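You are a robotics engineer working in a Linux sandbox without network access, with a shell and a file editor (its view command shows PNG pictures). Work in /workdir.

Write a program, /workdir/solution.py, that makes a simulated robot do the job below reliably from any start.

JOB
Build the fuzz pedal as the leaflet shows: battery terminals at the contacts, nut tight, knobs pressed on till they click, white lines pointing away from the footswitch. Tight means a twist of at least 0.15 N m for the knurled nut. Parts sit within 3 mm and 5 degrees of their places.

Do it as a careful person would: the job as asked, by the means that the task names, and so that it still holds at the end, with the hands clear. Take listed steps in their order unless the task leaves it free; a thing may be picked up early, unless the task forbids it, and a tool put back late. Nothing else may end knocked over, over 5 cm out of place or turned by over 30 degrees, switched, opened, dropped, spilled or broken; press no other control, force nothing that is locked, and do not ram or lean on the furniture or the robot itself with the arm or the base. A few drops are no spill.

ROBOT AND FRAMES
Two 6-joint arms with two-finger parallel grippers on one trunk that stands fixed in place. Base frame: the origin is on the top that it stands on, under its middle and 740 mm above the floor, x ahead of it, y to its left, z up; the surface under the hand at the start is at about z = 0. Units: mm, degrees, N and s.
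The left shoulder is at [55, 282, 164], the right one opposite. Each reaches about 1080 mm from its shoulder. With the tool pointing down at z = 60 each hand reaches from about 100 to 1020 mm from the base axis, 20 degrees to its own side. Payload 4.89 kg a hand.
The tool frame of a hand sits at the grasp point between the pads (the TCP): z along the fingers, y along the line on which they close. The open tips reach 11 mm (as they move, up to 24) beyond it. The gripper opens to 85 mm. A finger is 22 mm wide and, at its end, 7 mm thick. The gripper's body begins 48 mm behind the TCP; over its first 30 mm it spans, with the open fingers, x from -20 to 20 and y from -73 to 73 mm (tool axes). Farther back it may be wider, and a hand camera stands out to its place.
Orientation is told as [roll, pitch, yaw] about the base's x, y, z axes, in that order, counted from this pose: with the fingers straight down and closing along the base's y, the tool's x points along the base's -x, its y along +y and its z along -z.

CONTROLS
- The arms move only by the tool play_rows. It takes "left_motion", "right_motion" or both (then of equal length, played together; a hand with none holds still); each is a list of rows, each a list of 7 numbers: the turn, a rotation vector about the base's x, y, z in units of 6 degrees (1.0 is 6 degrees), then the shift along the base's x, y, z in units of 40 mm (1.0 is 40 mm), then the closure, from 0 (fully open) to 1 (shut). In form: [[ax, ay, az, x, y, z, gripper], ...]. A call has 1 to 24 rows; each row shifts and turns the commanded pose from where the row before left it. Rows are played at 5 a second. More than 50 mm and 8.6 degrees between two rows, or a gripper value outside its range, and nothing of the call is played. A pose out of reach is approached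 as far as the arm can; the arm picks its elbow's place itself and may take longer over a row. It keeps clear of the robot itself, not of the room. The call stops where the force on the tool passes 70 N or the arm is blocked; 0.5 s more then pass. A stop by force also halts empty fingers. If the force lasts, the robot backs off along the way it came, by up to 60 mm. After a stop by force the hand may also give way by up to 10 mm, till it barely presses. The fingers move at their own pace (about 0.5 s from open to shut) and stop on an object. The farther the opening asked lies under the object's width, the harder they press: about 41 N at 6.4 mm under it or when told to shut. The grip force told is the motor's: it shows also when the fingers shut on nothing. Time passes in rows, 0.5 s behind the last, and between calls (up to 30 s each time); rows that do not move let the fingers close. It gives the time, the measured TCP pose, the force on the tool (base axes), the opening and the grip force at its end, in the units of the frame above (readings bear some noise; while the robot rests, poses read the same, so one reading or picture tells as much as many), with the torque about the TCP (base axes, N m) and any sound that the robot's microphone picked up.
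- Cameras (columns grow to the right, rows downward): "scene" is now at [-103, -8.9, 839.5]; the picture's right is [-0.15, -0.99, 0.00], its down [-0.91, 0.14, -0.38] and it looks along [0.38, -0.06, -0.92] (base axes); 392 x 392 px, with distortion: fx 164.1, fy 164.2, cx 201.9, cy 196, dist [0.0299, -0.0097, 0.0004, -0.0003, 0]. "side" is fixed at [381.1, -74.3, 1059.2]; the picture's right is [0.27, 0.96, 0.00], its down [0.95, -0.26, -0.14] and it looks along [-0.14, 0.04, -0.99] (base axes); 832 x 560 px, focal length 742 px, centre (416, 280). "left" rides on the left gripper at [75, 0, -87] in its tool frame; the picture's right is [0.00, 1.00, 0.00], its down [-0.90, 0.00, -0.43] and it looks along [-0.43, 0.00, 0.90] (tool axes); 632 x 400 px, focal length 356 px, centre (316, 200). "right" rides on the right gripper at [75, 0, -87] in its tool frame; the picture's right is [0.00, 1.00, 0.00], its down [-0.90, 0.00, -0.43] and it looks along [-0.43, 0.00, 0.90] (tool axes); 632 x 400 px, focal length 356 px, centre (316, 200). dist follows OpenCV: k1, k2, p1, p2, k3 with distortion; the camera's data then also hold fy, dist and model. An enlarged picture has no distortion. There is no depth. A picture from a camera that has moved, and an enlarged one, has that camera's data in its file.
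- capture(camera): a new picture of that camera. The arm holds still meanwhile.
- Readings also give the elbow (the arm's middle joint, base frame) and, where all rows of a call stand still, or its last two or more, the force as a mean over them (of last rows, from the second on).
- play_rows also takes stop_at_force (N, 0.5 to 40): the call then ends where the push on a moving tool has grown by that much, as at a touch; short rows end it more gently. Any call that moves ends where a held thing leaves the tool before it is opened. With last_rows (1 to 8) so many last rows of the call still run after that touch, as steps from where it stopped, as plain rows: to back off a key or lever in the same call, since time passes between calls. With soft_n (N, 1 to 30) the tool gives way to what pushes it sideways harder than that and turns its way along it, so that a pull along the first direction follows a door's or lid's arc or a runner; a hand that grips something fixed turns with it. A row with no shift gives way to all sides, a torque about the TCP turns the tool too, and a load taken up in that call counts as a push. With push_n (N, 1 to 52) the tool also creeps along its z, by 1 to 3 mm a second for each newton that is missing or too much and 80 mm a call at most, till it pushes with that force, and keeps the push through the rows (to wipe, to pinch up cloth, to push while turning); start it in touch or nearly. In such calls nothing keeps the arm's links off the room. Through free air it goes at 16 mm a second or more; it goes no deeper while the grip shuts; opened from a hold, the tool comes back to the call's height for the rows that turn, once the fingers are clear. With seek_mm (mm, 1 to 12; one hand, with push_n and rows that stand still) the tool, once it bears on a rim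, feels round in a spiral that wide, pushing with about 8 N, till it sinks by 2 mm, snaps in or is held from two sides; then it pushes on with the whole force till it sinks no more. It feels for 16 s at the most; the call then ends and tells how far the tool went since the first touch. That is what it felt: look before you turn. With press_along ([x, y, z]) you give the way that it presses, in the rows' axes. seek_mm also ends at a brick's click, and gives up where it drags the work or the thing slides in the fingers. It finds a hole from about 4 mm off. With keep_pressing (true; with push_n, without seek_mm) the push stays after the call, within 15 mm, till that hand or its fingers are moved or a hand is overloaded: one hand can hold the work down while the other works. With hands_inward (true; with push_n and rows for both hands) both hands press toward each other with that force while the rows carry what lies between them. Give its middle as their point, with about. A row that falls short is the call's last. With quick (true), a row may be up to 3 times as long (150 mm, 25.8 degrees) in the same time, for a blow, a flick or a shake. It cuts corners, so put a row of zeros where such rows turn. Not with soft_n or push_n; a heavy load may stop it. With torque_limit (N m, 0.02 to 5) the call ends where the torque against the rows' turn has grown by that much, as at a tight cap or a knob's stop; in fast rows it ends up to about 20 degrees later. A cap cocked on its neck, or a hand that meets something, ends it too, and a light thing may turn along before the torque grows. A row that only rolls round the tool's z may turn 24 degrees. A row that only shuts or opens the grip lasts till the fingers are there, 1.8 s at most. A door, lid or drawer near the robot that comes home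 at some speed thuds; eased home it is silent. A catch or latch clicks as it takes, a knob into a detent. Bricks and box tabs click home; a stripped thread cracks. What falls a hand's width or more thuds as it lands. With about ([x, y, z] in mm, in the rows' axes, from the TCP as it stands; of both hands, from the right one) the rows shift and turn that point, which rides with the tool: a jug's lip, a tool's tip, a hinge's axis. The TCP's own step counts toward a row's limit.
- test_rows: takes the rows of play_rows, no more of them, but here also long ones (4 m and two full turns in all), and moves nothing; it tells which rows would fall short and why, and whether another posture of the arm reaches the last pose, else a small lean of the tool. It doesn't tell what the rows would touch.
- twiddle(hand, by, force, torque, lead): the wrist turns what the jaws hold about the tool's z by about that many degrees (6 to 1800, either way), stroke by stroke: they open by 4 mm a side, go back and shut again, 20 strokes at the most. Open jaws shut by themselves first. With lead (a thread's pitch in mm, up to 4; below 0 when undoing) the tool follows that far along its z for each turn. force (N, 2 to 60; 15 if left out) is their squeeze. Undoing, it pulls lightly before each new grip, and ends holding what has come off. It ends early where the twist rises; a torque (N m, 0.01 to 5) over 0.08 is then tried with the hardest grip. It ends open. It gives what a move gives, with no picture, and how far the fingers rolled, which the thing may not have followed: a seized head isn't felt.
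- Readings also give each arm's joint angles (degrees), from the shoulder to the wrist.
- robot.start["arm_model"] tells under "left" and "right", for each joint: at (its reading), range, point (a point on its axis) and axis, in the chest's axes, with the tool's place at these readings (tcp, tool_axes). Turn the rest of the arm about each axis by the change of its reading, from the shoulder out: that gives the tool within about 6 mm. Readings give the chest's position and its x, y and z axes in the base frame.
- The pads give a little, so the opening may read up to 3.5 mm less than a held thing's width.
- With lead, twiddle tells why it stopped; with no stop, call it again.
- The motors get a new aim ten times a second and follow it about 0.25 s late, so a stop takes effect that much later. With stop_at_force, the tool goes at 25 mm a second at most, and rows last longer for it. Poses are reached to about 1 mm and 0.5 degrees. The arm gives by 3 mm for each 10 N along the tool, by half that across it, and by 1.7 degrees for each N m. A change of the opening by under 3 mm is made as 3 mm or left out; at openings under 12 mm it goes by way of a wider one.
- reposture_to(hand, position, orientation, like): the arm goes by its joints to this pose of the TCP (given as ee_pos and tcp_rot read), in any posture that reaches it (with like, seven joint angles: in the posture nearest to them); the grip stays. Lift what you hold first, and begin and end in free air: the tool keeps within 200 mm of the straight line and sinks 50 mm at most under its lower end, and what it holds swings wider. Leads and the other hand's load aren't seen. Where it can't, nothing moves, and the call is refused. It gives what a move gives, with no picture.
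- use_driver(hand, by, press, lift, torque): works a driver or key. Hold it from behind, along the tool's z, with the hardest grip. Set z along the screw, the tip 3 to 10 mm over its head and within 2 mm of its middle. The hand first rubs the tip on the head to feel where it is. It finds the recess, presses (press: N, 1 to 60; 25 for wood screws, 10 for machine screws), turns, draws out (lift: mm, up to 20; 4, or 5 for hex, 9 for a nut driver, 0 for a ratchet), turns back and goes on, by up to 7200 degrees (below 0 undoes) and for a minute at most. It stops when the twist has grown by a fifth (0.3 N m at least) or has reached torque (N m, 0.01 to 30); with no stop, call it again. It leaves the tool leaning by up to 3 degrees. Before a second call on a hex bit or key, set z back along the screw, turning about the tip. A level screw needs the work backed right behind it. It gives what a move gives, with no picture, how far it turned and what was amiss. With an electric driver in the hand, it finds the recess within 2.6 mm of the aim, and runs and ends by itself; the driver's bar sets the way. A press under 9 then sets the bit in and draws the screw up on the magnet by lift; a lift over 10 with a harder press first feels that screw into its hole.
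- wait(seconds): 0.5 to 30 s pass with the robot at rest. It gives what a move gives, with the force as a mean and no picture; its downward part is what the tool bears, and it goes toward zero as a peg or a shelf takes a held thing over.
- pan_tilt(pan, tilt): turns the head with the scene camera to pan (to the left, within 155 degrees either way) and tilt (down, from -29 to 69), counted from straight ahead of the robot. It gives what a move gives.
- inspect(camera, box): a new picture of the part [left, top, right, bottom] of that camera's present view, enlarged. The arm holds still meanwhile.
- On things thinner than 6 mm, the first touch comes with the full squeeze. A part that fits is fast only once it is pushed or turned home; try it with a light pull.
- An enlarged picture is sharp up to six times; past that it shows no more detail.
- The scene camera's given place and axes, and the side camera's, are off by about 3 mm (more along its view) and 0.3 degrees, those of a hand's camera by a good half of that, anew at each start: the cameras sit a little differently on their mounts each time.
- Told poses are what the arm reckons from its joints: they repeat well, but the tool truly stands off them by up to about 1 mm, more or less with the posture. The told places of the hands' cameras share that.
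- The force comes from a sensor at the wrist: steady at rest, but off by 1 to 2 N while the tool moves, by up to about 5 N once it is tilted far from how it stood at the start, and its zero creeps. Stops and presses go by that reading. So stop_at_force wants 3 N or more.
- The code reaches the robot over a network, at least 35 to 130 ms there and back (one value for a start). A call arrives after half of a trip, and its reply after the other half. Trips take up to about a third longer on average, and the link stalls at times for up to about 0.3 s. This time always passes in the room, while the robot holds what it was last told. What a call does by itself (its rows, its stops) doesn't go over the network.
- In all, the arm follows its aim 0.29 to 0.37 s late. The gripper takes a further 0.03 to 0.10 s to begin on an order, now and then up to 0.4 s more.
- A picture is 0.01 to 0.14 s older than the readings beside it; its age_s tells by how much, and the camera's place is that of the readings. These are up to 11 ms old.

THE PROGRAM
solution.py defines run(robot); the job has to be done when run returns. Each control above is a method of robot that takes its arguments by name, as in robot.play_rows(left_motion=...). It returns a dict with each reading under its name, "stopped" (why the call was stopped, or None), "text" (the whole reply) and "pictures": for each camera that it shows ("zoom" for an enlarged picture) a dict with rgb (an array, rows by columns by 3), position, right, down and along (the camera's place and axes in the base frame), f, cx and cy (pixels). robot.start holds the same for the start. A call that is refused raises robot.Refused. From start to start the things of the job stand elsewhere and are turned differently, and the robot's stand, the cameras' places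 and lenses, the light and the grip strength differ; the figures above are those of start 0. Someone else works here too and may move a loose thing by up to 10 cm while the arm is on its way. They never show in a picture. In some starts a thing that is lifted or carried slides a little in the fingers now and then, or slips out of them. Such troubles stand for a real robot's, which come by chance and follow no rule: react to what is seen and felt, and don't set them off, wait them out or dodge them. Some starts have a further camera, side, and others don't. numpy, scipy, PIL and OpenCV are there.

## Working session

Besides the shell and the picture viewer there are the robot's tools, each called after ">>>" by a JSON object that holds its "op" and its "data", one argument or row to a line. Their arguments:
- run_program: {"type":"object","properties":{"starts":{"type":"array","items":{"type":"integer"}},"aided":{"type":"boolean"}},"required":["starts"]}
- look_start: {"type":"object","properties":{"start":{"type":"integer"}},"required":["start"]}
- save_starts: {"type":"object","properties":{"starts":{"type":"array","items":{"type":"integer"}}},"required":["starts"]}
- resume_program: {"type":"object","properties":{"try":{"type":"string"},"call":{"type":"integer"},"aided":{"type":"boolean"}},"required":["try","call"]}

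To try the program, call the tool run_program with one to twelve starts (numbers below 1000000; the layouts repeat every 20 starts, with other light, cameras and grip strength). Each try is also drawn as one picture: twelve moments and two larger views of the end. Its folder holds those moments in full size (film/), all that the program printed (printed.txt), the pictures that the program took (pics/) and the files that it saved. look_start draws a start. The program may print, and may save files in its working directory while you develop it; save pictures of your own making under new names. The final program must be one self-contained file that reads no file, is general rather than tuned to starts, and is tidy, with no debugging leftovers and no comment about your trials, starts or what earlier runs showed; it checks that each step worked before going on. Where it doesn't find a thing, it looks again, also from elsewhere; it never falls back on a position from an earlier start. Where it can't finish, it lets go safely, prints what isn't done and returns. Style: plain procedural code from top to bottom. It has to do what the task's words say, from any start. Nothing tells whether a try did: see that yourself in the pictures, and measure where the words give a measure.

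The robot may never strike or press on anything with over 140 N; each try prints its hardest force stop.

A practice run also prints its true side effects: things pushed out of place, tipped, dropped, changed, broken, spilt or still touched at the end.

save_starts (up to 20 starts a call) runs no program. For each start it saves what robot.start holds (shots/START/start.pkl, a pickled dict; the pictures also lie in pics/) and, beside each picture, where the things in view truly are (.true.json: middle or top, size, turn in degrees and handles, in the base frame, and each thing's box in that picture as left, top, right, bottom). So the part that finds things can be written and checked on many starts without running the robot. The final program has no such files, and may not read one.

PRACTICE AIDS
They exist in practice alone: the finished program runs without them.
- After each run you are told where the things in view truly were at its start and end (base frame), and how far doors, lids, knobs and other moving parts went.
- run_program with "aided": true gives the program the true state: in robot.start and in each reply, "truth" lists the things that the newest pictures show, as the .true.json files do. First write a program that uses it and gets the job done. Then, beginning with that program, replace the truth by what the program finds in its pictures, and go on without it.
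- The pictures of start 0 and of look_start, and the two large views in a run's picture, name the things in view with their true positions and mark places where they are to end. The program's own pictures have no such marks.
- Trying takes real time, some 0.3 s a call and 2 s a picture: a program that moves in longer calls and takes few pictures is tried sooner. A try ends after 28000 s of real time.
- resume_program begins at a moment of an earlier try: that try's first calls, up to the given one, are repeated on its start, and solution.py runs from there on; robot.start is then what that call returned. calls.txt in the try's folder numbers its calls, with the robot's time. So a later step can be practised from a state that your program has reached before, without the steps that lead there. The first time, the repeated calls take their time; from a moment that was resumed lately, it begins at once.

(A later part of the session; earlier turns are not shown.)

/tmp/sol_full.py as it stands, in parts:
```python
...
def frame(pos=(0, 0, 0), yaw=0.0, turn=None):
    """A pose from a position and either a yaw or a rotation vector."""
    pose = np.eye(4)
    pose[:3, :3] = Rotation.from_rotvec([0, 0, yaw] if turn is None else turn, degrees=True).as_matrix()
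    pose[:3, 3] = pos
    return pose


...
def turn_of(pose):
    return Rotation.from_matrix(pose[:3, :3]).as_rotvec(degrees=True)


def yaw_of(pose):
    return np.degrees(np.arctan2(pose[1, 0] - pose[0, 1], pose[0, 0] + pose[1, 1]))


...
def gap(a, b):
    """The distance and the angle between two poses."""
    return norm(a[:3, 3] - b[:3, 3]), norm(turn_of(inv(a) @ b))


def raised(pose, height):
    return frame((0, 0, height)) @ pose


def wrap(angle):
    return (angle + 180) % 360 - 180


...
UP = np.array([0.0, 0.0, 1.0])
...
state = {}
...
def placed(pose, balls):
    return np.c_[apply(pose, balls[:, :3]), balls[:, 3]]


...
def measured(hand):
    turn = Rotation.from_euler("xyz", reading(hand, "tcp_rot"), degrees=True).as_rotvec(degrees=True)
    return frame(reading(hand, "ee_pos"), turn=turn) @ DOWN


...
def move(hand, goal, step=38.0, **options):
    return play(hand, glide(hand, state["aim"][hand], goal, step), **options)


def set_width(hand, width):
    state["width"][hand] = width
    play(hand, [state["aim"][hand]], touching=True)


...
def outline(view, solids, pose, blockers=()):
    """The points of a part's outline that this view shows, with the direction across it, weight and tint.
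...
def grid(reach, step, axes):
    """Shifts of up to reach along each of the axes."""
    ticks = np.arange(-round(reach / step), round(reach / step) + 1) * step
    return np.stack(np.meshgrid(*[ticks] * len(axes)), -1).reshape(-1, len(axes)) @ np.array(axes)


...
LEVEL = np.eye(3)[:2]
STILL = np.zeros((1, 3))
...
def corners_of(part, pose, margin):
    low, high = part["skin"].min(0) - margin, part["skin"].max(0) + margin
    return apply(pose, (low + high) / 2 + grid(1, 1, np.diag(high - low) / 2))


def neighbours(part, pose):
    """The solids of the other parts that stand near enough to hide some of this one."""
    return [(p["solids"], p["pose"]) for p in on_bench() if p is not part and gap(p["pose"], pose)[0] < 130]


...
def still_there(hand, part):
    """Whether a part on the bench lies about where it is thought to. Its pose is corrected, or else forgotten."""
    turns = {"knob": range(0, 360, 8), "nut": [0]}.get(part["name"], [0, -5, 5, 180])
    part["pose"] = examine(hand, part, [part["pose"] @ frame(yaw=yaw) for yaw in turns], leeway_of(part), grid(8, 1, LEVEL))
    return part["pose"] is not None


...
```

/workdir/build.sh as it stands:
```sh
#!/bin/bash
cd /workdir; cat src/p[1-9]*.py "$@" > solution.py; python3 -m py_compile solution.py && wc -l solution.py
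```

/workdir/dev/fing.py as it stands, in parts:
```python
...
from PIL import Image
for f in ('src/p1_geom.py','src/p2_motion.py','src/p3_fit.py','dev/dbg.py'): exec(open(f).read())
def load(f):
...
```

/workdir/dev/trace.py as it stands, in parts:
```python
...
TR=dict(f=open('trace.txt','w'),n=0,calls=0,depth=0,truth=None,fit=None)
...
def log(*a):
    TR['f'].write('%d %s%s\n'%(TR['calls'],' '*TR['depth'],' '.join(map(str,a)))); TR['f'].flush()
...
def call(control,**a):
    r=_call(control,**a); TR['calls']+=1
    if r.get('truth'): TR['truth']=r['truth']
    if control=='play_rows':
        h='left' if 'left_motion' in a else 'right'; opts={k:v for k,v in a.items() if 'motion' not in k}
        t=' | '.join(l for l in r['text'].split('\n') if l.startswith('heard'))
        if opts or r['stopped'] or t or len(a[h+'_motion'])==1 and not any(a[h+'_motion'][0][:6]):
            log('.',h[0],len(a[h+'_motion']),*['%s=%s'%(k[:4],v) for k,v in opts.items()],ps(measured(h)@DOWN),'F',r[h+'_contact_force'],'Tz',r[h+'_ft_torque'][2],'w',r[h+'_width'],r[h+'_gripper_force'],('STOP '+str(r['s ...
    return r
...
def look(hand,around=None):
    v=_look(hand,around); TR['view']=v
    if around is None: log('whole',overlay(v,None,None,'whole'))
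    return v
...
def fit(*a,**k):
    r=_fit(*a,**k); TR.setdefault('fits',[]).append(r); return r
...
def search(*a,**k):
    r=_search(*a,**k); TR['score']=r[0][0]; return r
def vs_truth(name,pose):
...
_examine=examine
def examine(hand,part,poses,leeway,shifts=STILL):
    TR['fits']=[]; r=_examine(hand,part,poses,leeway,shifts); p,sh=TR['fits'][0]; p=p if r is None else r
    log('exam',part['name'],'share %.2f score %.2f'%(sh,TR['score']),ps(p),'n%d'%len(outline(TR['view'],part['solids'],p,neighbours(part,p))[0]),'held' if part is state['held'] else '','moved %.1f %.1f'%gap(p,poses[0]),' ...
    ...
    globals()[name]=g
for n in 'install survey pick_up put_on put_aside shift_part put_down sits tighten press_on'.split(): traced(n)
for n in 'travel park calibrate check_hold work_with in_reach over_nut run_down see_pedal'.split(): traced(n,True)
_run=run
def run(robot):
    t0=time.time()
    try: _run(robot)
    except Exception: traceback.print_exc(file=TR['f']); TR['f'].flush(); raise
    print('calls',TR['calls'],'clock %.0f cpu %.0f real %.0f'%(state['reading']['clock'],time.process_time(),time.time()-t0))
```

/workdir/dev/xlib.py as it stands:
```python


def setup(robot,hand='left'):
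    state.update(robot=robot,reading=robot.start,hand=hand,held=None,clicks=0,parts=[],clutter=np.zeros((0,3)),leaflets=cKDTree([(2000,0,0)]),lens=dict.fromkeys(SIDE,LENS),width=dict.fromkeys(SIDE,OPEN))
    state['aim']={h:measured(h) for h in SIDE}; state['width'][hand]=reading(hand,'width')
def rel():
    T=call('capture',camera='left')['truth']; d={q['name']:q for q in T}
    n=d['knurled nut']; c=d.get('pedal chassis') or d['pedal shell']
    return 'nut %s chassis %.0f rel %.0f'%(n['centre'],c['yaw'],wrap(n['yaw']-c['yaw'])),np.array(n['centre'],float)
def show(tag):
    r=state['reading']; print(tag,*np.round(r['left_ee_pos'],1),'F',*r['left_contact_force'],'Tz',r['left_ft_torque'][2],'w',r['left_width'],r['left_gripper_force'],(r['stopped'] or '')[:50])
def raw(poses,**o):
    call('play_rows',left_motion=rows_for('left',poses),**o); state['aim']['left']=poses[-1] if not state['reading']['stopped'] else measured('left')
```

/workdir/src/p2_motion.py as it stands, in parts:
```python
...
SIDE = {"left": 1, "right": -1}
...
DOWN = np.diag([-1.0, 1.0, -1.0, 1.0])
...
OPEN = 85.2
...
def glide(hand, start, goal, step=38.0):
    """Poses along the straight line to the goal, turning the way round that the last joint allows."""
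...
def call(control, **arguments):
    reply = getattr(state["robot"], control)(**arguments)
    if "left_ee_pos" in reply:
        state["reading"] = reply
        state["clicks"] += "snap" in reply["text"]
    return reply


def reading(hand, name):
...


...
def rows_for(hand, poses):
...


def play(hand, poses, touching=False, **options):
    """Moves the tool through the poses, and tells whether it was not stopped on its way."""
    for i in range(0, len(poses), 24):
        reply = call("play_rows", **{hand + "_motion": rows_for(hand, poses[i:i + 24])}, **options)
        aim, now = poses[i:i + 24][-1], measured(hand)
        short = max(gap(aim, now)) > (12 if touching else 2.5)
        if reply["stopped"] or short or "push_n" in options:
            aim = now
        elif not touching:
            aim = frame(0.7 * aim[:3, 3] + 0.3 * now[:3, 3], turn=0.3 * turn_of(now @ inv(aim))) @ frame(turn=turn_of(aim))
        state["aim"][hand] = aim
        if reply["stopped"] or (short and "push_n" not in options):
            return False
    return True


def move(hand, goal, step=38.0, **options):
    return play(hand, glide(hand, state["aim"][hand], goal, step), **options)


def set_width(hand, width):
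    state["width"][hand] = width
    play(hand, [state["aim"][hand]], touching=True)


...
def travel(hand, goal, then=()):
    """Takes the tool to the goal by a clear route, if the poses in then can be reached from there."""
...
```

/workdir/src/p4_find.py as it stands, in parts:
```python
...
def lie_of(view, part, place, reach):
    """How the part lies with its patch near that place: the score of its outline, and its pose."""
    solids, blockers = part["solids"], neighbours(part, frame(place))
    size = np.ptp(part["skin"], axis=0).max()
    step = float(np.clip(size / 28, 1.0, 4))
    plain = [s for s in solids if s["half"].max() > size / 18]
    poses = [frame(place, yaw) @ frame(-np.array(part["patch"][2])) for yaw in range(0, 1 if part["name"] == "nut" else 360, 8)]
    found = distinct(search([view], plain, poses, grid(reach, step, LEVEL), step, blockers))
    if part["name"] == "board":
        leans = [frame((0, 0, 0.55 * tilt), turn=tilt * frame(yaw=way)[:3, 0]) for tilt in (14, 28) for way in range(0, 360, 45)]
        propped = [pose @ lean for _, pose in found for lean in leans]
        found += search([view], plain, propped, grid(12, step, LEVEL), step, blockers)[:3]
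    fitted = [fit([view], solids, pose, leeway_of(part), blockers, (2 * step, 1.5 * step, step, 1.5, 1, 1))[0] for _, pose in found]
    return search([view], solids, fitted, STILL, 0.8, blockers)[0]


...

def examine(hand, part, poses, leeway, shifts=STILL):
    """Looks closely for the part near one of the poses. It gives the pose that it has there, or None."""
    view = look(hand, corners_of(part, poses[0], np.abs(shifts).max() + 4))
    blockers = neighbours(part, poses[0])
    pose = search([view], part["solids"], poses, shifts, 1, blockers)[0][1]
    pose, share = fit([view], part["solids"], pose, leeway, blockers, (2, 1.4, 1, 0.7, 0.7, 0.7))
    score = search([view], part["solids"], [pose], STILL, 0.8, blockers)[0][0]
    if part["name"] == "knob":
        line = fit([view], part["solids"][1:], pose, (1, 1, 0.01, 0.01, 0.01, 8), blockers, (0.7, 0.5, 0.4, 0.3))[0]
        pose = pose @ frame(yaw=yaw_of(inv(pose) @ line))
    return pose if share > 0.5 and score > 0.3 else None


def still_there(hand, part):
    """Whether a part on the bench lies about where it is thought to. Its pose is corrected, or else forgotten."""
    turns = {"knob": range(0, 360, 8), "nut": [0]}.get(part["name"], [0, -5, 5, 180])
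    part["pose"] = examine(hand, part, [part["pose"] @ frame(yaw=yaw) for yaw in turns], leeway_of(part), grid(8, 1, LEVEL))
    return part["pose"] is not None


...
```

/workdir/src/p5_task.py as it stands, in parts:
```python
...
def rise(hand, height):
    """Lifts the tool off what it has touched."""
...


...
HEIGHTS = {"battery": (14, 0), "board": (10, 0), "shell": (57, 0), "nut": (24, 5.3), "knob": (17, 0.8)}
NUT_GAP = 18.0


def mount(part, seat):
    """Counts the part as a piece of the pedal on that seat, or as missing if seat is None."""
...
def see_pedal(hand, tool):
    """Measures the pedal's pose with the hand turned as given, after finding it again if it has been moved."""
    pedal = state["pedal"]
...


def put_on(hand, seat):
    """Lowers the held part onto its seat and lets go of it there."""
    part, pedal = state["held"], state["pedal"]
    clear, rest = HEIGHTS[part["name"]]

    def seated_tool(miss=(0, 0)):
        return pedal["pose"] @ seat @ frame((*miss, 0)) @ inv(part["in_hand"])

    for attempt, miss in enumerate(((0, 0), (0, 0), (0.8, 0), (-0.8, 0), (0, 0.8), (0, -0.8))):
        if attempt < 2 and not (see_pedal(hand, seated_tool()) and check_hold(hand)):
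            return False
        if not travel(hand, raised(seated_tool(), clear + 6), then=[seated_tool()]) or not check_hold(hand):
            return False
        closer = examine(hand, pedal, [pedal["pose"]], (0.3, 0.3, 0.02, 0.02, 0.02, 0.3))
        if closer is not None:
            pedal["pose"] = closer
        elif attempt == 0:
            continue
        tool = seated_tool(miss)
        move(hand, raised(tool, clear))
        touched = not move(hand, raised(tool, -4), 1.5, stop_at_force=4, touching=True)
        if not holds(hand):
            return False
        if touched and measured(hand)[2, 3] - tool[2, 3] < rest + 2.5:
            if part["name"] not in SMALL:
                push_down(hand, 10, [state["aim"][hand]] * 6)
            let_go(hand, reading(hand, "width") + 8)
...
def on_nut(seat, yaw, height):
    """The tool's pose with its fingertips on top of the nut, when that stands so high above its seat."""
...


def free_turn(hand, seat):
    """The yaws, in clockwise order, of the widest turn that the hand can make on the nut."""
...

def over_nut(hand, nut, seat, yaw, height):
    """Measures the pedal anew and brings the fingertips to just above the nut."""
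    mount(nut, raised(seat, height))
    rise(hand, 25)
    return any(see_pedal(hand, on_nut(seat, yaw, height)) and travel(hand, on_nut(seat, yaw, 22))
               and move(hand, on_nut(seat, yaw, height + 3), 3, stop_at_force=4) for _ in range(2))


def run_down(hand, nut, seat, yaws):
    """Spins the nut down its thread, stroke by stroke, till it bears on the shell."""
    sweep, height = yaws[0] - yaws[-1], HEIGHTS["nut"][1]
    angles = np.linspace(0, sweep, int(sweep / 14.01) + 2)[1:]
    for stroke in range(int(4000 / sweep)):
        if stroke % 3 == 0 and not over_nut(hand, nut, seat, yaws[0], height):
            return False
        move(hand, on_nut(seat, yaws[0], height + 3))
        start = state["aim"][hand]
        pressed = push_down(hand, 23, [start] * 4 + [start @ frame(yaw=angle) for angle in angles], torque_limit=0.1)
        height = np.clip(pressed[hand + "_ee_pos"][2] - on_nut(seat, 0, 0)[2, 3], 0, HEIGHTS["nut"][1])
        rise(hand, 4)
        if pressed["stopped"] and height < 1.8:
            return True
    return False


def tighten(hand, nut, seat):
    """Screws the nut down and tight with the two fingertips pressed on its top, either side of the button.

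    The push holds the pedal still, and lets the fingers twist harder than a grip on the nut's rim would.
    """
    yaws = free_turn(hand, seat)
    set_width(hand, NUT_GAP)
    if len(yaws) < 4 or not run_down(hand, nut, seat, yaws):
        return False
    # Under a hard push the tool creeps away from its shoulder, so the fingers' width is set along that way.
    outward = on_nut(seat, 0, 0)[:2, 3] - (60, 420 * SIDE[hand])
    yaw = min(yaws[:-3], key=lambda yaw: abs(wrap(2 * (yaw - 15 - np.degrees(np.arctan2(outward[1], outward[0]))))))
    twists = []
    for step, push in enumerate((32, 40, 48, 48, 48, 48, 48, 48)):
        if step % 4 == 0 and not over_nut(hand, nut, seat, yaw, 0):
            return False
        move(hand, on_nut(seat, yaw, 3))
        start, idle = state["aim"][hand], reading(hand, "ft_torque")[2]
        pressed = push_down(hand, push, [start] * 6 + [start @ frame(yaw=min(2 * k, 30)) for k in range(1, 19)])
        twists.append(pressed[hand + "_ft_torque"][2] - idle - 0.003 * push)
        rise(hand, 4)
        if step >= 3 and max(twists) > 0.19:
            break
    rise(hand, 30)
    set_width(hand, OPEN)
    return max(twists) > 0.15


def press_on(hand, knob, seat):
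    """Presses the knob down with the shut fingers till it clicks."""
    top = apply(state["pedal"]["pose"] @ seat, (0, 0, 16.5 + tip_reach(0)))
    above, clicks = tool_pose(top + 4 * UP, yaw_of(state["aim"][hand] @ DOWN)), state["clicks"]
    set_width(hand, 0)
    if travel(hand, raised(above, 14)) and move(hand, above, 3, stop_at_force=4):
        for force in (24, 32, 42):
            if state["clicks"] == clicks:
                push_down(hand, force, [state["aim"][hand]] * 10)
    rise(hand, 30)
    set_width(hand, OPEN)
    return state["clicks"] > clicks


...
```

```bash
cd /workdir; cut -c1-150 runs/020_start0/printed.txt; sed -n '/^def run/,$p' runs/020_start0/solution.py | cut -c1-220;  for r in 016 017 018 019; do echo "== $r"; cut -c1-170 runs/${r}_start0/printed.txt | head -12; done
```

```text
 see nut  (271.37 -73.36 38.25 | -11.2 t0.0) 0.91
35 2 [270.8, -76.2, 71.5] 55.3 [-6.6, -2.1, 33.9] 0.1 15.6 4.1  rel -44.0 -11.0
35 2 [270.6, -77.1, 71.5] 55.4 [-7.3, -6.1, 32.7] 0.31 18.9 3.9  rel -45.0 -11.0
35 2 [270.8, -76.3, 71.7] 55.7 [-7.0, 0.4, 36.7] 0.3 14.8 4.1  rel -46.0 -11.0
50 2 [270.8, -76.8, 71.6] 55.6 [-9.5, 1.4, 50.9] 0.42 15.6 5.5  rel -49.0 -11.0
50 2 [271.2, -77.3, 71.5] 55.7 [-7.9, -3.4, 50.3] 0.31 16.8 5.8  rel -49.0 -11.0
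50 2 [271.3, -76.3, 71.5] 55.6 [-9.9, 1.0, 50.7] 0.4 15.2 5.8  rel -50.0 -11.0
50 2 [271.8, -77.7, 71.5] 55.9 [-7.4, -2.9, 48.9] 0.42 15.6 2.4  rel -51.0 -11.0
50 6 [267.6, -75.4, 71.2] 7.8 [-18.9, 2.9, 49.1] 0.44 16.8 4.4  rel -53.0 -11.0
50 6 [268.6, -75.6, 71.4] 7.5 [-16.2, 2.6, 48.6] 0.37 16.4 4.1  rel -53.0 -11.0
50 6 [269.0, -75.5, 71.3] 7.7 [-14.8, 5.1, 50.0] 0.4 16.4 5.3  rel -54.0 -11.0
52 14 [273.1, -77.1, 71.3] -88.3 [-3.5, 1.0, 51.3] 0.3 17.9 5.2  rel -56.0 -11.0
52 14 [270.0, -74.7, 71.6] -19.6 [0.7, 0.4, 2.5] 0.0 17.6 0.1 STOP rel -58.0 -11.0
def run(robot):
    setup(robot); h='left'; state['width'][h]=14.5
    P=frame((279.3,-36,-0.4),-11.2)
    move(h,raised(state['aim'][h],25)); set_width(h,40); move(h,tool_pose(apply(P,(0,-38,100)),79))
    N,v=see(h,'nut',P@frame((0,-38,38.6)),lee=(3,3,.2,.1,.1,1))
    set_width(h,18); top=tool_pose(N[:3,3]+[0,0,9.2+24.2+1],79)
    for push,step,n in ((35,2,3),(50,2,4),(50,6,3),(52,14,2)):
        for k in range(n):
            move(h,raised(top,2)); move(h,top)
            r=roll(h,-step*12,step,6,3,push_n=push); sh(h,'%d %d'%(push,step)); tr(h)
            f=r['left_contact_force'][2]; call('play_rows',left_motion=[[0,0,0,0,0,(3+0.4*max(f,0))/40,1-state['width'][h]/OPEN]]); state['aim'][h]=measured(h)
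    snap('top',look(h,corners('nut',N,20)),[])
== 016
roll -280 [270.3, -71.7, 76.8] 179.0 [-3.7, 6.0, 25.2] 0.05 11.6 False [(29.0, -11.0), (48.0, 40.0)]
roll -280 [270.7, -72.6, 76.0] 179.0 [-4.5, 2.6, 25.6] 0.05 14.8 False [(29.0, -11.0), (47.0, 120.0)]
roll -280 [269.4, -73.0, 75.4] 179.1 [-5.2, 0.4, 24.6] 0.05 14.8 False [(29.0, -11.0), (47.0, -159.0)]
roll -280 [270.7, -73.1, 74.5] 179.3 [-5.7, 3.3, 25.3] 0.06 15.2 False [(29.0, -11.0), (46.0, -79.0)]
roll -280 [270.2, -73.2, 73.8] 179.1 [-4.6, 3.1, 24.9] 0.03 10.8 False [(29.0, -11.0), (45.0, 2.0)]
roll -280 [270.0, -73.4, 73.2] 178.9 [-5.0, -0.9, 24.3] 0.05 14.8 False [(29.0, -11.0), (44.0, 82.0)]
roll -280 [269.6, -73.3, 72.2] 179.2 [-6.0, 0.9, 26.9] 0.05 14.4 False [(29.0, -11.0), (44.0, 162.0)]
roll -280 [271.3, -73.3, 71.8] -99.7 [0.2, 1.2, 1.7] 0.01 14.4 True [(29.0, -11.0), (43.0, -46.0)]
roll -10 [271.4, -75.6, 71.6] 50.2 [-4.6, -0.8, 21.5] 0.14 14.8 False [(29.0, -11.0), (43.0, -48.0)]
roll -10 [270.7, -75.9, 71.8] 40.1 [-5.1, -4.4, 18.3] 0.15 14.4 False [(29.0, -11.0), (43.0, -49.0)]
roll -10 [270.3, -76.0, 71.8] 30.2 [-7.5, -4.5, 18.7] 0.2 14.8 False [(29.0, -11.0), (43.0, -50.0)]
roll -10 [270.7, -75.2, 71.7] 20.4 [-5.6, -0.3, 28.4] 0.24 14.8 False [(29.0, -11.0), (43.0, -52.0)]
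== 017
 see ped  (279.31 -35.99 -0.53 | -11.2 t0.3) 0.71
(269.45 -85.07 31.38 | 79.0 t60.1) (-inf, -inf)
False
 [76.0, -157.1, 622.9] 62.0 [0.0, 0.1, -1.0] 0.01 50.1 0.0  
 see ped  (279.41 -36.04 -0.47 | -11.2 t0.4) 0.74
free [271.6, -73.8, 63.0] -69.8 [0.2, -0.9, -0.2] 0.03 40.4 0.0  rel -35.0 -11.0
== 018
(np.float64(28.146230132575177), np.float64(50.0)) True
 [289.1, 15.6, 32.5] 78.4 [1.0, 3.0, -0.3] -0.06 58.0 39.9  
True True
True
 see nut  (270.82 -71.56 38.24 | -11.2 t0.0) 0.9
free [270.0, -72.4, 63.9] 79.0 [-0.3, -0.2, -0.4] 0.01 40.0 0.0  rel -35.0 -11.0
== 019
 [270.5, -72.6, 64.1] 79.1 [0.8, 0.8, -1.3] 0.0 24.1 40.2  
-38:0.09(-0) -40:0.13(-0) -43:0.17(1) -46:0.21(-0) -49:0.22(0) -52:0.22(2) -55:0.22(-0) -57:0.28(-1) -59:0.24(-1) -60:0.17(-1) -60:0.14(-0) -60:0.07(-0) -60:0.09(-0) -60:
 [270.6, -72.8, 64.0] 37.0 [2.2, -1.4, 0.0] 0.11 23.1 39.3  
-57:-0.22(-1) -54:-0.23(-0) -52:-0.20(-0) -48:-0.15(-1) -45:-0.10(0) -42:-0.10(-0) -39:-0.13(-0) -36:-0.10(1) -33:-0.10(-2) -30:-0.08(-1) -27:-0.08(-1) -24:-0.05(-1)
 [270.6, -72.4, 64.1] 73.0 [3.2, -0.3, -0.6] -0.05 23.1 38.6  
-26:0.05(7) -28:0.02(9) -31:0.06(12) -33:0.06(11) -35:0.12(12) -37:0.12(9) -40:0.13(7) -43:0.22(10) -46:0.26(12) -49:0.24(10) -51:0.16(6) -54:0.33(13) -57:0.25(9) -60:0.2
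 [271.0, -72.5, 62.3] 31.6 [0.7, -3.6, 10.2] 0.26 23.1 38.2  
```

```bash
cd /workdir
cat > dev/x2.py <<'EOF'
def run(robot):
    setup(robot); 
    base=measured('left'); out=np.r_[base[:2,3]-(60,420),0]; out/=norm(out)
    set_width('left',13)
    for depth,step,n in ((22,2,1),(22,2,1),(22,1,1),(22,1,1),(22,6,1),(22,6,1),(22,0.5,1),(22,0.5,1)):
        s,c=rel(); print(s)
        base[:2,3]=c[:2]
        move('left',base)
        down=[frame(-out*.3*depth*k/8-(3+depth*k/8)*UP)@base for k in range(0,9)]
        raw(down+down[-1:]*2)
        a=state['aim']['left']
        raw([a@frame(yaw=min(k,3)*2+step*k) for k in range(1,25)]); show('d%d s%.1f'%(depth,step))
        raw([base@frame(yaw=yaw_of(inv(base)@measured('left')))]*2); state['aim']['left']=measured('left')
    print(rel()[0])
EOF
./build.sh dev/xlib.py dev/x2.py
```

```text
1303 solution.py
```

>>> {"op": "resume_program", "data": {
  "try": "runs/024_start41",
  "call": 239,
  "aided": true
}}

```text
start 41: the program ran to its end; ended at 407 s after 42 calls; force stops 0; side effects: none; picture: runs/027_start41/film.png
truly, at the start (base frame, mm): pedal chassis middle [217.0, -62.0, 29.0], turned -146.0 degrees; block battery middle [161.0, 146.0, 9.0], turned -68.0 degrees; circuit board middle [327.0, 163.0, 15.0], turned -133.0 degrees; pedal shell middle [415.0, -75.0, 16.0], turned -29.0 degrees; knurled nut middle [417.0, 37.0, 5.0], turned -118.0 degrees; pointer knob middle [196.0, -315.0, 8.0], turned -154.0 degrees; pointer knob middle [417.0, -223.0, 8.0], turned 58.0 degrees; pointer knob middle [234.0, -170.0, 8.0], turned 164.0 degrees; pedal leaflet middle [624.0, -132.0, 133.0], turned -89.0 degrees; pickup cover middle [378.0, 370.0, 10.0], turned -87.0 degrees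; board rest middle [303.0, 45.0, 8.0], turned -90.0 degrees
truly, at the end (base frame, mm): pedal chassis middle [211.0, -60.0, 29.0], turned -157.0 degrees; circuit board middle [219.0, -79.0, 40.0], turned -157.0 degrees; pedal shell middle [211.0, -60.0, 22.0], turned -157.0 degrees; knurled nut middle [196.0, -26.0, 43.0], turned 62.0 degrees; pointer knob middle [196.0, -315.0, 8.0], turned -154.0 degrees; pointer knob middle [417.0, -223.0, 8.0], turned 58.0 degrees; pointer knob middle [234.0, -170.0, 8.0], turned 164.0 degrees; board rest middle [303.0, 45.0, 8.0], turned -90.0 degrees; pole holder middle [273.0, 370.0, 7.0], turned -90.0 degrees; pedal leaflet middle [624.0, -132.0, 133.0], turned -89.0 degrees
nut [197.0, -33.0, 43.0] chassis -146 rel -121
d22 s2.0 196.2 -34.6 71.7 F -9.7 -12.2 54.8 Tz 0.41 w 14.7 3.2 
nut [197.0, -32.0, 43.0] chassis -148 rel -139
d22 s2.0 196.1 -32.8 71.8 F -9.3 -13.4 52.9 Tz 0.48 w 14.4 3.0 
nut [197.0, -31.0, 43.0] chassis -151 rel -139
d22 s1.0 197.2 -31.4 72.3 F -3.4 0.8 3.7 Tz -0.01 w 9.6 4.2 stopped in row 9 (left hand): the held thing left 
nut [197.0, -30.0, 43.0] chassis -152 rel -139
d22 s1.0 196.8 -30.3 72.0 F -0.5 0.0 0.7 Tz 0.03 w 12.3 0.1 
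nut [196.0, -29.0, 43.0] chassis -152 rel -139
d22 s6.0 194.3 -28.7 72.2 F 0.0 -0.3 0.8 Tz 0.02 w 12.9 0.1 stopped in row 15 (left hand): the held thing left
nut [196.0, -27.0, 43.0] chassis -154 rel -140
d22 s6.0 197.0 -26.0 72.1 F -2.5 2.1 5.2 Tz 0.02 w 14.7 0.1 stopped in row 4 (left hand): the held thing left 
nut [196.0, -27.0, 43.0] chassis -154 rel -141
d22 s0.5 196.3 -26.6 71.5 F -1.1 -7.4 52.2 Tz 0.17 w 19.5 6.7 
nut [196.0, -26.0, 43.0] chassis -155 rel -141
d22 s0.5 197.0 -25.7 71.8 F -2.3 -6.0 54.9 Tz 0.4 w 12.9 3.4 
nut [196.0, -26.0, 43.0] chassis -157 rel -141
```

```bash
cd /workdir
cat > dev/sub.py <<'EOF'
def sub(f,a,b):
    f='/workdir/src/'+[x for x in __import__('os').listdir('/workdir/src') if x.startswith(f)][0] if len(f)==2 else f
    s=open(f).read(); assert s.count(a)==1,(f,s.count(a),a); open(f,'w').write(s.replace(a,b))
def cut(f,a,b,new):
    f='/workdir/src/'+[x for x in __import__('os').listdir('/workdir/src') if x.startswith(f)][0] if len(f)==2 else f
    s=open(f).read(); i=s.index(a); j=s.index(b,i+1) if b else len(s); open(f,'w').write(s[:i]+new+s[j:])
EOF
python3 - <<'EOF'
exec(open('/workdir/dev/sub.py').read())
cut('p2','def play(','def move(','''def play(hand, poses, give=0, **options):
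    """Moves the tool through the poses, and tells whether it was not stopped on its way.

    give is how far the tool may be held back by what it touches.
    """
    for i in range(0, len(poses), 24):
        reply = call("play_rows", **{hand + "_motion": rows_for(hand, poses[i:i + 24])}, **options)
        aim, now = poses[i:i + 24][-1], measured(hand)
        short = max(gap(aim, now)) > 2.5 + give
        if reply["stopped"] or short or "push_n" in options:
            aim = now
        elif not give:
            aim = frame(0.7 * aim[:3, 3] + 0.3 * now[:3, 3], turn=0.3 * turn_of(now @ inv(aim))) @ frame(turn=turn_of(aim))
        state["aim"][hand] = aim
        if reply["stopped"] or (short and "push_n" not in options):
            return False
    return True


''')
for f in ('src/p2_motion.py','src/p5_task.py'):
    s=open(f).read().replace('touching=True','give=10'); open(f,'w').write(s)
sub('p4','''    return search([view], solids, fitted, STILL, 0.8, blockers)[0]
''','''    score, pose = search([view], solids, fitted, STILL, 0.8, blockers)[0]
    shown, whole = outline(view, solids, pose, blockers)[2].sum(), outline(dict(view, own=()), solids, pose)[2].sum()
    return score * min(1, 1.25 * shown / (whole + 1)), pose
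''')
cut('p4','def examine(','def still_there(','''def examine(hand, part, poses, leeway, shifts=STILL):
    """Looks closely for the part near one of the poses, the likeliest first. It gives the pose that it has there, or None."""
    solids, blockers = part["solids"], neighbours(part, poses[0])
    view = look(hand, corners_of(part, poses[0], np.abs(shifts).max() + 4))
    best = search([view], solids, poses, shifts, 1, blockers)[0][1]
    found = []
    for start in [poses[0], best] if max(gap(poses[0], best)) > 0.1 else [best]:
        pose, share = fit([view], solids, start, leeway, blockers, (2, 1.4, 1, 0.7, 0.7, 0.7))
        found.append((share + search([view], solids, [pose], STILL, 0.8, blockers)[0][0], pose))
    merit, pose = max(found, key=lambda fitted: fitted[0])
    if part["name"] == "knob":
        line = fit([view], solids[1:], pose, (1, 1, 0.01, 0.01, 0.01, 8), blockers, (0.7, 0.5, 0.4, 0.3))[0]
        pose = pose @ frame(yaw=yaw_of(inv(pose) @ line))
    return pose if merit > 0.95 else None


''')
sub('p5','''def put_on(hand, seat):''','''def confirm_pedal(hand):
    """Whether the pedal is seen in its place from close by. Its pose is refined if so."""
    pedal = state["pedal"]
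    pose = examine(hand, pedal, [pedal["pose"]], (0.3, 0.3, 0.02, 0.02, 0.02, 0.3), grid(2, 1, LEVEL))
    pedal["pose"] = pedal["pose"] if pose is None else pose
    return pose is not None


def put_on(hand, seat):''')
sub('p5','''        closer = examine(hand, pedal, [pedal["pose"]], (0.3, 0.3, 0.02, 0.02, 0.02, 0.3))
        if closer is not None:
            pedal["pose"] = closer
        elif attempt == 0:
            continue
''','''        if not confirm_pedal(hand) and attempt == 0:
            continue
''')
cut('p5','def over_nut(','def run_down(','''def over_nut(hand, nut, seat, yaw, height):
    """Measures the pedal anew and brings the fingertips to just above the nut."""
    mount(nut, raised(seat, height))
    rise(hand, 25)
    set_width(hand, NUT_GAP)
    for attempt in range(3):
        if see_pedal(hand, on_nut(seat, yaw, height)) and travel(hand, on_nut(seat, yaw, 22)) and (confirm_pedal(hand) or attempt):
            if move(hand, on_nut(seat, yaw, 18)) and move(hand, on_nut(seat, yaw, height + 3), 3, stop_at_force=4):
                return True
    return False


''')
cut('p5','def tighten(','def press_on(','''def twist_hard(hand, seat, yaw, inward):
    """One slow stroke under a hard push. It gives the twist that the nut bore, less the friction from that push.

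    The arm's own spring makes the push. It would also carry the tool outward, so the tool is drawn inward as much.
    """
    move(hand, on_nut(seat, yaw, 3))
    idle, depth, steady = reading(hand, "ft_torque")[2], 12.0, True
    for _ in range(2):
        pressed = frame(depth * (0.24 * inward - UP)) @ on_nut(seat, yaw, 0)
        steady = steady and play(hand, glide(hand, state["aim"][hand], pressed, 3) + [pressed] * 2, give=30)
        depth = min(depth * NUT_PUSH / max(reading(hand, "contact_force")[2], 1), 24)
    steady = steady and play(hand, [pressed @ frame(yaw=min(2 * k, 44)) for k in range(1, 25)], give=30)
    twist = reading(hand, "ft_torque")[2] - idle - 0.003 * reading(hand, "contact_force")[2]
    move(hand, on_nut(seat, yaw_of(measured(hand) @ DOWN), 3), 12, give=10)
    return twist if steady else 0.0


def tighten(hand, nut, seat):
    """Screws the nut down and tight with the two fingertips pressed on its top, either side of the button.

    The push holds the pedal still, and lets the fingers twist harder than a grip on the nut's rim would.
    """
    yaws = free_turn(hand, seat)
    if len(yaws) < 6 or not run_down(hand, nut, seat, yaws):
        return False
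    inward = np.r_[(60, 420 * SIDE[hand]) - on_nut(seat, 0, 0)[:2, 3], 0]
    inward /= norm(inward)
    yaw = max(yaws[:-5], key=lambda yaw: abs(frame(yaw=yaw - 20)[:3, 0] @ inward))
    twists = []
    while len(twists) < 9 and sum(twist > 0.17 for twist in twists) < 2:
        if len(twists) % 3 == 0:
            if not over_nut(hand, nut, seat, yaw, 0):
                return False
            set_width(hand, NUT_GAP - 4.2)
        twists.append(twist_hard(hand, seat, yaw, inward))
    set_width(hand, NUT_GAP)
    rise(hand, 30)
    set_width(hand, OPEN)
    return max(twists) > 0.15


''')
sub('p5','NUT_GAP = 18.0\n','NUT_GAP, NUT_PUSH = 18.0, 53.0\n')
s=open('/workdir/dev/trace.py').read()
s=s.replace("TR['fits']=[]; r=_examine(hand,part,poses,leeway,shifts); p,sh=TR['fits'][0]; p=p if r is None else r","TR['fits']=[]; TR['scores']=[]; r=_examine(hand,part,poses,leeway,shifts); (p,sh),TR['score']=max(zip(TR['fits'],TR['scores'][1:]),key=lambda a:a[0][1]+a[1]); p=p if r is None else r")
s=s.replace("TR['score']=r[0][0]; return r","TR.setdefault('scores',[]).append(r[0][0]); return r")
s=s.replace("if opts or r['stopped'] or t or","if opts or r['stopped'] or t or r[h+'_contact_force'][2]>8 or")
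s=s.replace("'install survey","'twist_hard install survey")
s=s.replace("    try: _run(robot)","    try: _run(robot); log('END'); print(TR.get('nut'))")
s=s.replace("    if r.get('truth'): TR['truth']=r['truth']","""    if r.get('truth'):
        TR['truth']=r['truth']; d={q['name']:q for q in r['truth']}; n,c=d.get('knurled nut'),d.get('pedal shell')
        if n and c and 40<n['centre'][2]<50:
            rel=wrap(n['yaw']-d.get('pedal chassis',c)['yaw']); TR.setdefault('placed',rel); TR['nut']='nut past placed %.0f'%wrap(TR['placed']-rel)""")
open('/workdir/dev/trace.py','w').write(s)
EOF
./build.sh dev/trace.py
```

```text
1383 solution.py
```

>>> {"op": "run_program", "data": {
  "starts": [43,44,45,46,47,48],
  "aided": true
}}

```text
start 43: the program ran to its end; ended at 550 s after 427 calls; force stops 0; side effects: none; picture: runs/028_start43/film.png
truly, at the start (base frame, mm): pedal chassis middle [415.0, -68.0, 29.0], turned -79.0 degrees; block battery middle [159.0, 101.0, 9.0], turned -52.0 degrees; circuit board middle [411.0, 224.0, 15.0], turned -88.0 degrees; pedal shell middle [178.0, -135.0, 16.0], turned -95.0 degrees; knurled nut middle [220.0, 300.0, 5.0], turned 92.0 degrees; pointer knob middle [267.0, -121.0, 8.0], turned -106.0 degrees; pointer knob middle [300.0, -77.0, 8.0], turned -11.0 degrees; pointer knob middle [519.0, -224.0, 8.0], turned 143.0 degrees; pedal leaflet middle [627.0, 20.0, 133.0], turned -90.0 degrees; pickup cover middle [378.0, 470.0, 10.0], turned -87.0 degrees; pickup leaflet middle [627.0, 660.0, 133.0], turned -90.0 degrees; steel pole middle [293.0, 410.0, 17.0], turned -90.0 degrees; steel pole middle [293.0, 440.0, 17.0], turned -90.0 degrees; steel pole middle [293.0, 470.0, 17.0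], turned -90.0 degrees; steel pole middle [293.0, 500.0, 17.0], turned -90.0 degrees; steel pole middle [253.0, 410.0, 17.0], turned -90.0 degrees
truly, at the end (base frame, mm): pedal chassis middle [418.0, -68.0, 29.0], turned -80.0 degrees; block battery middle [438.0, -65.0, 15.0], turned -80.0 degrees; circuit board middle [439.0, -64.0, 40.0], turned -79.0 degrees; pedal shell middle [418.0, -68.0, 22.0], turned -80.0 degrees; knurled nut middle [381.0, -75.0, 43.0], turned -9.0 degrees; pointer knob middle [453.0, -46.0, 50.0], turned -78.0 degrees; pointer knob middle [426.0, -66.0, 50.0], turned -78.0 degrees; pointer knob middle [459.0, -76.0, 50.0], turned -82.0 degrees; board rest middle [303.0, 145.0, 8.0], turned -90.0 degrees; pedal leaflet middle [627.0, 20.0, 133.0], turned -90.0 degrees
The pedal is built.
nut past placed 21
calls 427 clock 550 cpu 37 real 607

start 44: the program ran to its end; ended at 598 s after 473 calls; force stops 0; side effects: none; picture: runs/028_start44/film.png
truly, at the start (base frame, mm): pedal chassis middle [187.0, -138.0, 29.0], turned 135.0 degrees; block battery middle [289.0, 192.0, 9.0], turned 141.0 degrees; circuit board middle [376.0, -139.0, 15.0], turned 3.0 degrees; pedal shell middle [375.0, -9.0, 16.0], turned 151.0 degrees; knurled nut middle [366.0, 251.0, 5.0], turned -110.0 degrees; pointer knob middle [290.0, -207.0, 8.0], turned -133.0 degrees; pointer knob middle [403.0, -332.0, 8.0], turned -94.0 degrees; pointer knob middle [334.0, -218.0, 8.0], turned -35.0 degrees; pedal leaflet middle [635.0, -14.0, 133.0], turned -90.0 degrees; board rest middle [303.0, 95.0, 8.0], turned -90.0 degrees
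truly, at the end (base frame, mm): pedal chassis middle [186.0, -136.0, 29.0], turned 131.0 degrees; block battery middle [171.0, -150.0, 15.0], turned 131.0 degrees; circuit board middle [170.0, -150.0, 40.0], turned 131.0 degrees; pedal shell middle [186.0, -137.0, 22.0], turned 132.0 degrees; knurled nut middle [214.0, -111.0, 43.0], turned -3.0 degrees; pointer knob middle [180.0, -142.0, 50.0], turned 131.0 degrees; pointer knob middle [147.0, -150.0, 50.0], turned 132.0 degrees; pointer knob middle [167.0, -173.0, 50.0], turned 131.0 degrees; board rest middle [303.0, 95.0, 8.0], turned -90.0 degrees; pedal leaflet middle [635.0, -14.0, 133.0], turned -90.0 degrees
The pedal is built.
nut past placed 21
calls 473 clock 598 cpu 41 real 675

start 45: the program ran to its end; ended at 516 s after 419 calls; force stops 0; side effects: none; picture: runs/028_start45/film.png
truly, at the start (base frame, mm): pedal chassis middle [181.0, 0.0, 29.0], turned 84.0 degrees; block battery middle [159.0, 211.0, 9.0], turned -139.0 degrees; circuit board middle [217.0, 97.0, 26.0], turned -27.0 degrees; pedal shell middle [329.0, -107.0, 16.0], turned -125.0 degrees; knurled nut middle [328.0, 152.0, 5.0], turned 150.0 degrees; pointer knob middle [153.0, -112.0, 8.0], turned 52.0 degrees; pointer knob middle [207.0, -311.0, 8.0], turned 178.0 degrees; pointer knob middle [309.0, -324.0, 8.0], turned -180.0 degrees; pedal leaflet middle [608.0, -36.0, 133.0], turned -88.0 degrees; board rest middle [231.0, 132.0, 8.0], turned -79.0 degrees; steel pole middle [293.0, 410.0, 17.0], turned -90.0 degrees; pickup cover middle [378.0, 470.0, 10.0], turned -87.0 degrees
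truly, at the end (base frame, mm): pedal chassis middle [183.0, 3.0, 29.0], turned 84.0 degrees; block battery middle [163.0, 5.0, 15.0], turned 84.0 degrees; circuit board middle [163.0, 6.0, 40.0], turned 84.0 degrees; pedal shell middle [183.0, 4.0, 22.0], turned 84.0 degrees; knurled nut middle [221.0, 0.0, 43.0], turned -147.0 degrees; pointer knob middle [144.0, -8.0, 50.0], turned 85.0 degrees; pointer knob middle [147.0, 22.0, 50.0], turned 84.0 degrees; pointer knob middle [175.0, 4.0, 50.0], turned 83.0 degrees; pedal leaflet middle [608.0, -36.0, 133.0], turned -88.0 degrees; board rest middle [231.0, 132.0, 8.0], turned -79.0 degrees
The pedal is built.
nut past placed 21
calls 419 clock 516 cpu 39 real 562

start 46: the program ran to its end; ended at 499 s after 570 calls; force stops 0; side effects: none; picture: runs/028_start46/film.png
truly, at the start (base frame, mm): pedal chassis middle [362.0, -55.0, 29.0], turned -116.0 degrees; block battery middle [167.0, 99.0, 9.0], turned -157.0 degrees; circuit board middle [358.0, 91.0, 26.0], turned 157.0 degrees; pedal shell middle [168.0, -145.0, 16.0], turned -53.0 degrees; knurled nut middle [381.0, 182.0, 5.0], turned 10.0 degrees; pointer knob middle [363.0, -313.0, 8.0], turned 92.0 degrees; pointer knob middle [360.0, -186.0, 8.0], turned 75.0 degrees; pointer knob middle [441.0, -209.0, 8.0], turned -166.0 degrees; pedal leaflet middle [554.0, 64.0, 133.0], turned -88.0 degrees; board rest middle [373.0, 56.0, 8.0], turned -114.0 degrees; pickup cover middle [378.0, 420.0, 10.0], turned -87.0 degrees; steel pole middle [293.0, 360.0, 17.0], turned -90.0 degrees; steel pole middle [293.0, 390.0, 17.0], turned -90.0 degrees; steel pole middle [253.0, 360.0, 17.0], turned -90.0 degrees; steel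 pole middle [293.0, 420.0, 17.0], turned -90.0 degrees
truly, at the end (base frame, mm): pedal chassis middle [363.0, -57.0, 29.0], turned -114.0 degrees; block battery middle [382.0, -65.0, 15.0], turned -114.0 degrees; circuit board middle [382.0, -65.0, 40.0], turned -114.0 degrees; pedal shell middle [363.0, -57.0, 22.0], turned -114.0 degrees; knurled nut middle [253.0, 48.0, 12.0], turned -66.0 degrees; pointer knob middle [363.0, -313.0, 8.0], turned 92.0 degrees; pointer knob middle [360.0, -186.0, 8.0], turned 75.0 degrees; pointer knob middle [441.0, -209.0, 8.0], turned -166.0 degrees; board rest middle [372.0, 56.0, 8.0], turned -114.0 degrees; pedal leaflet middle [554.0, 64.0, 133.0], turned -88.0 degrees
Not done: nut, knob, knob, knob.
None
calls 570 clock 499 cpu 42 real 571

start 47: the program ran to its end; ended at 671 s after 570 calls; force stops 0; side effects: none; picture: runs/028_start47/film.png
truly, at the start (base frame, mm): pedal chassis middle [393.0, -126.0, 29.0], turned -78.0 degrees; block battery middle [201.0, 165.0, 9.0], turned -49.0 degrees; circuit board middle [421.0, 210.0, 15.0], turned 64.0 degrees; pedal shell middle [242.0, -63.0, 16.0], turned 100.0 degrees; knurled nut middle [340.0, -23.0, 5.0], turned 92.0 degrees; pointer knob middle [151.0, -294.0, 8.0], turned -23.0 degrees; pointer knob middle [266.0, -223.0, 8.0], turned -3.0 degrees; pointer knob middle [373.0, -254.0, 8.0], turned 132.0 degrees; pedal leaflet middle [596.0, -15.0, 133.0], turned -94.0 degrees; board rest middle [303.0, 45.0, 8.0], turned -90.0 degrees; pickup cover middle [378.0, 370.0, 10.0], turned -87.0 degrees; steel pole middle [293.0, 310.0, 17.0], turned -90.0 degrees; steel pole middle [293.0, 340.0, 17.0], turned -90.0 degrees
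truly, at the end (base frame, mm): pedal chassis middle [394.0, -129.0, 29.0], turned -79.0 degrees; block battery middle [414.0, -126.0, 15.0], turned -79.0 degrees; circuit board middle [415.0, -126.0, 40.0], turned -79.0 degrees; pedal shell middle [394.0, -129.0, 22.0], turned -79.0 degrees; knurled nut middle [357.0, -136.0, 43.0], turned -12.0 degrees; pointer knob middle [151.0, -294.0, 8.0], turned -23.0 degrees; pointer knob middle [429.0, -108.0, 50.0], turned -79.0 degrees; pointer knob middle [403.0, -128.0, 50.0], turned -80.0 degrees; board rest middle [303.0, 45.0, 8.0], turned -90.0 degrees; pedal leaflet middle [596.0, -15.0, 133.0], turned -94.0 degrees
Not done: knob.
nut past placed 25
calls 570 clock 671 cpu 47 real 737

start 48: the program ran to its end; ended at 167 s after 146 calls; force stops 0; side effects: none; picture: runs/028_start48/film.png
truly, at the start (base frame, mm): pedal chassis middle [257.0, -87.0, 29.0], turned 57.0 degrees; block battery middle [251.0, 149.0, 9.0], turned -17.0 degrees; circuit board middle [103.0, 93.0, 15.0], turned -163.0 degrees; pedal shell middle [6.0, -125.0, 16.0], turned -120.0 degrees; knurled nut middle [326.0, 1.0, 5.0], turned 97.0 degrees; pointer knob middle [195.0, -185.0, 8.0], turned 64.0 degrees; pointer knob middle [110.0, -108.0, 8.0], turned 174.0 degrees; pointer knob middle [252.0, -198.0, 8.0], turned 23.0 degrees; pedal leaflet middle [514.0, -32.0, 133.0], turned -94.0 degrees; board rest middle [203.0, 45.0, 8.0], turned -90.0 degrees; pickup cover middle [278.0, 370.0, 10.0], turned -87.0 degrees
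truly, at the end (base frame, mm): pedal chassis middle [257.0, -87.0, 29.0], turned 57.0 degrees; block battery middle [240.0, -76.0, 15.0], turned 57.0 degrees; circuit board middle [239.0, -76.0, 40.0], turned 57.0 degrees; pedal shell middle [6.0, -125.0, 16.0], turned -120.0 degrees; knurled nut middle [326.0, 1.0, 5.0], turned 97.0 degrees; pointer knob middle [195.0, -185.0, 8.0], turned 64.0 degrees; pointer knob middle [110.0, -108.0, 8.0], turned 174.0 degrees; pointer knob middle [252.0, -198.0, 8.0], turned 23.0 degrees; pedal leaflet middle [514.0, -32.0, 133.0], turned -94.0 degrees; board rest middle [203.0, 45.0, 8.0], turned -90.0 degrees
Not done: shell, nut, knob, knob, knob.
None
calls 146 clock 167 cpu 53 real 203
```

```bash
cd /workdir; cat > dev/sum.sh <<'EOF'
#!/bin/bash
# summary of the troubles in traces
for d in "$@"; do echo "== $d"; grep -E "FAIL|False|shift_part|put_aside|> survey|Error|passed|twist_hard =" $d/trace.txt | cut -c1-140 | head -${N:-25}; done
EOF
chmod +x dev/sum.sh; dev/sum.sh runs/028_*
```

```text
== runs/028_start43
10 > survey left t=12
82   exam board share 0.38 score 0.24 (438.0 -144.9 95.3|-79.0 t9.1) n448 held moved 3.8 8.7 FAIL v029 err [-1.2 -2.7 -3.3] 9.0 tt4
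82   < check_hold left = False
82  < put_on = False
82  > put_aside left t=78
288   < twist_hard = 0.08909999999999998
293   < twist_hard = 0.2504
298   < twist_hard = 0.2816
== runs/028_start44
10 > survey left t=11
47   exam battery share 0.34 score 0.07 (294.4 184.9 -0.0|-38.3 t0.0) n179  moved 9.1 179.2 FAIL v019 err [ -2.8 -87.2  -0.3] 174.7 tt0
48  < pick_up = False
48  > survey left t=38
305   < twist_hard = 0.1643
310   < twist_hard = 0.19580000000000003
315   < twist_hard = 0.0
331   < twist_hard = 0.05149999999999999
336   < twist_hard = 0.1592
341   < twist_hard = 0.20909999999999998
== runs/028_start45
10 > survey left t=10
77  > survey right t=71
281   < twist_hard = 0.211
286   < twist_hard = 0.265
== runs/028_start46
10 > survey left t=10
202  < put_on = False
202  > put_aside left t=194
268  < put_on = False
268  > put_aside left t=253
334  < put_on = False
334  > put_aside left t=312
400  < put_on = False
400  > put_aside left t=373
466  < put_on = False
466  > put_aside left t=431
484   < travel left (377.9 -76.5 135.0|-53.8 t0.4) = False
487   < check_hold left = False
487  < put_on = False
487  > put_aside left t=453
488  > survey left t=455
514  > survey left t=467
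568 < install = False
== runs/028_start47
10 > survey left t=11
161   exam nut share 0.85 score 0.04 (373.4 -143.2 108.4|-78.8 t0.3) n136 held moved 0.1 0.0 FAIL v057 err [ 1.4  0.7 -0.1] -92.8 tt0
161   < check_hold left = False
161  < put_on = False
161  > put_aside left t=169
318   < twist_hard = 0.0776
323   < twist_hard = 0.04550000000000001
328   < twist_hard = 0.2243
344   < twist_hard = 0.025499999999999995
349   < twist_hard = 0.0864
354   < twist_hard = 0.25129999999999997
513  < pick_up = False
515   < in_reach left [3] = False
516   < in_reach left [4] = False
517   < in_reach left [4] = False
518   < in_reach left [5] = False
518   < travel left (150.7 -294.5 100.2|-10.6 t0.0) = False
518  < pick_up = False
520   < in_reach left [3] = False
521   < in_reach left [4] = False
522   < in_reach left [4] = False
523   < in_reach left [5] = False
523   < travel left (150.7 -294.5 100.2|-10.6 t0.0) = False
523  < pick_up = False
525   < in_reach left [3] = False
== runs/028_start48
10 > survey left t=12
51   exam battery share 0.25 score 0.09 (253.4 139.2 -0.0|-22.0 t0.0) n176  moved 8.7 5.1 FAIL v023 err [60.9 31.4 -0.3] -2.0 tt0
52  < pick_up = False
52  > survey left t=42
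144  > shift_part shell 56.69972768337426 t=133
144  > shift_part shell 56.69972768337426 t=133
144  > shift_part shell 56.69972768337426 t=133
144  > shift_part shell 56.69972768337426 t=133
144  > shift_part shell 56.69972768337426 t=133
144  > shift_part shell 56.69972768337426 t=133
144  > shift_part shell 56.69972768337426 t=133
144  > shift_part shell 56.69972768337426 t=133
144  > shift_part shell 56.69972768337426 t=133
144  > shift_part shell 56.69972768337426 t=133
144  > shift_part shell 56.69972768337426 t=133
144  > shift_part shell 56.69972768337426 t=133
144 < install = False
```

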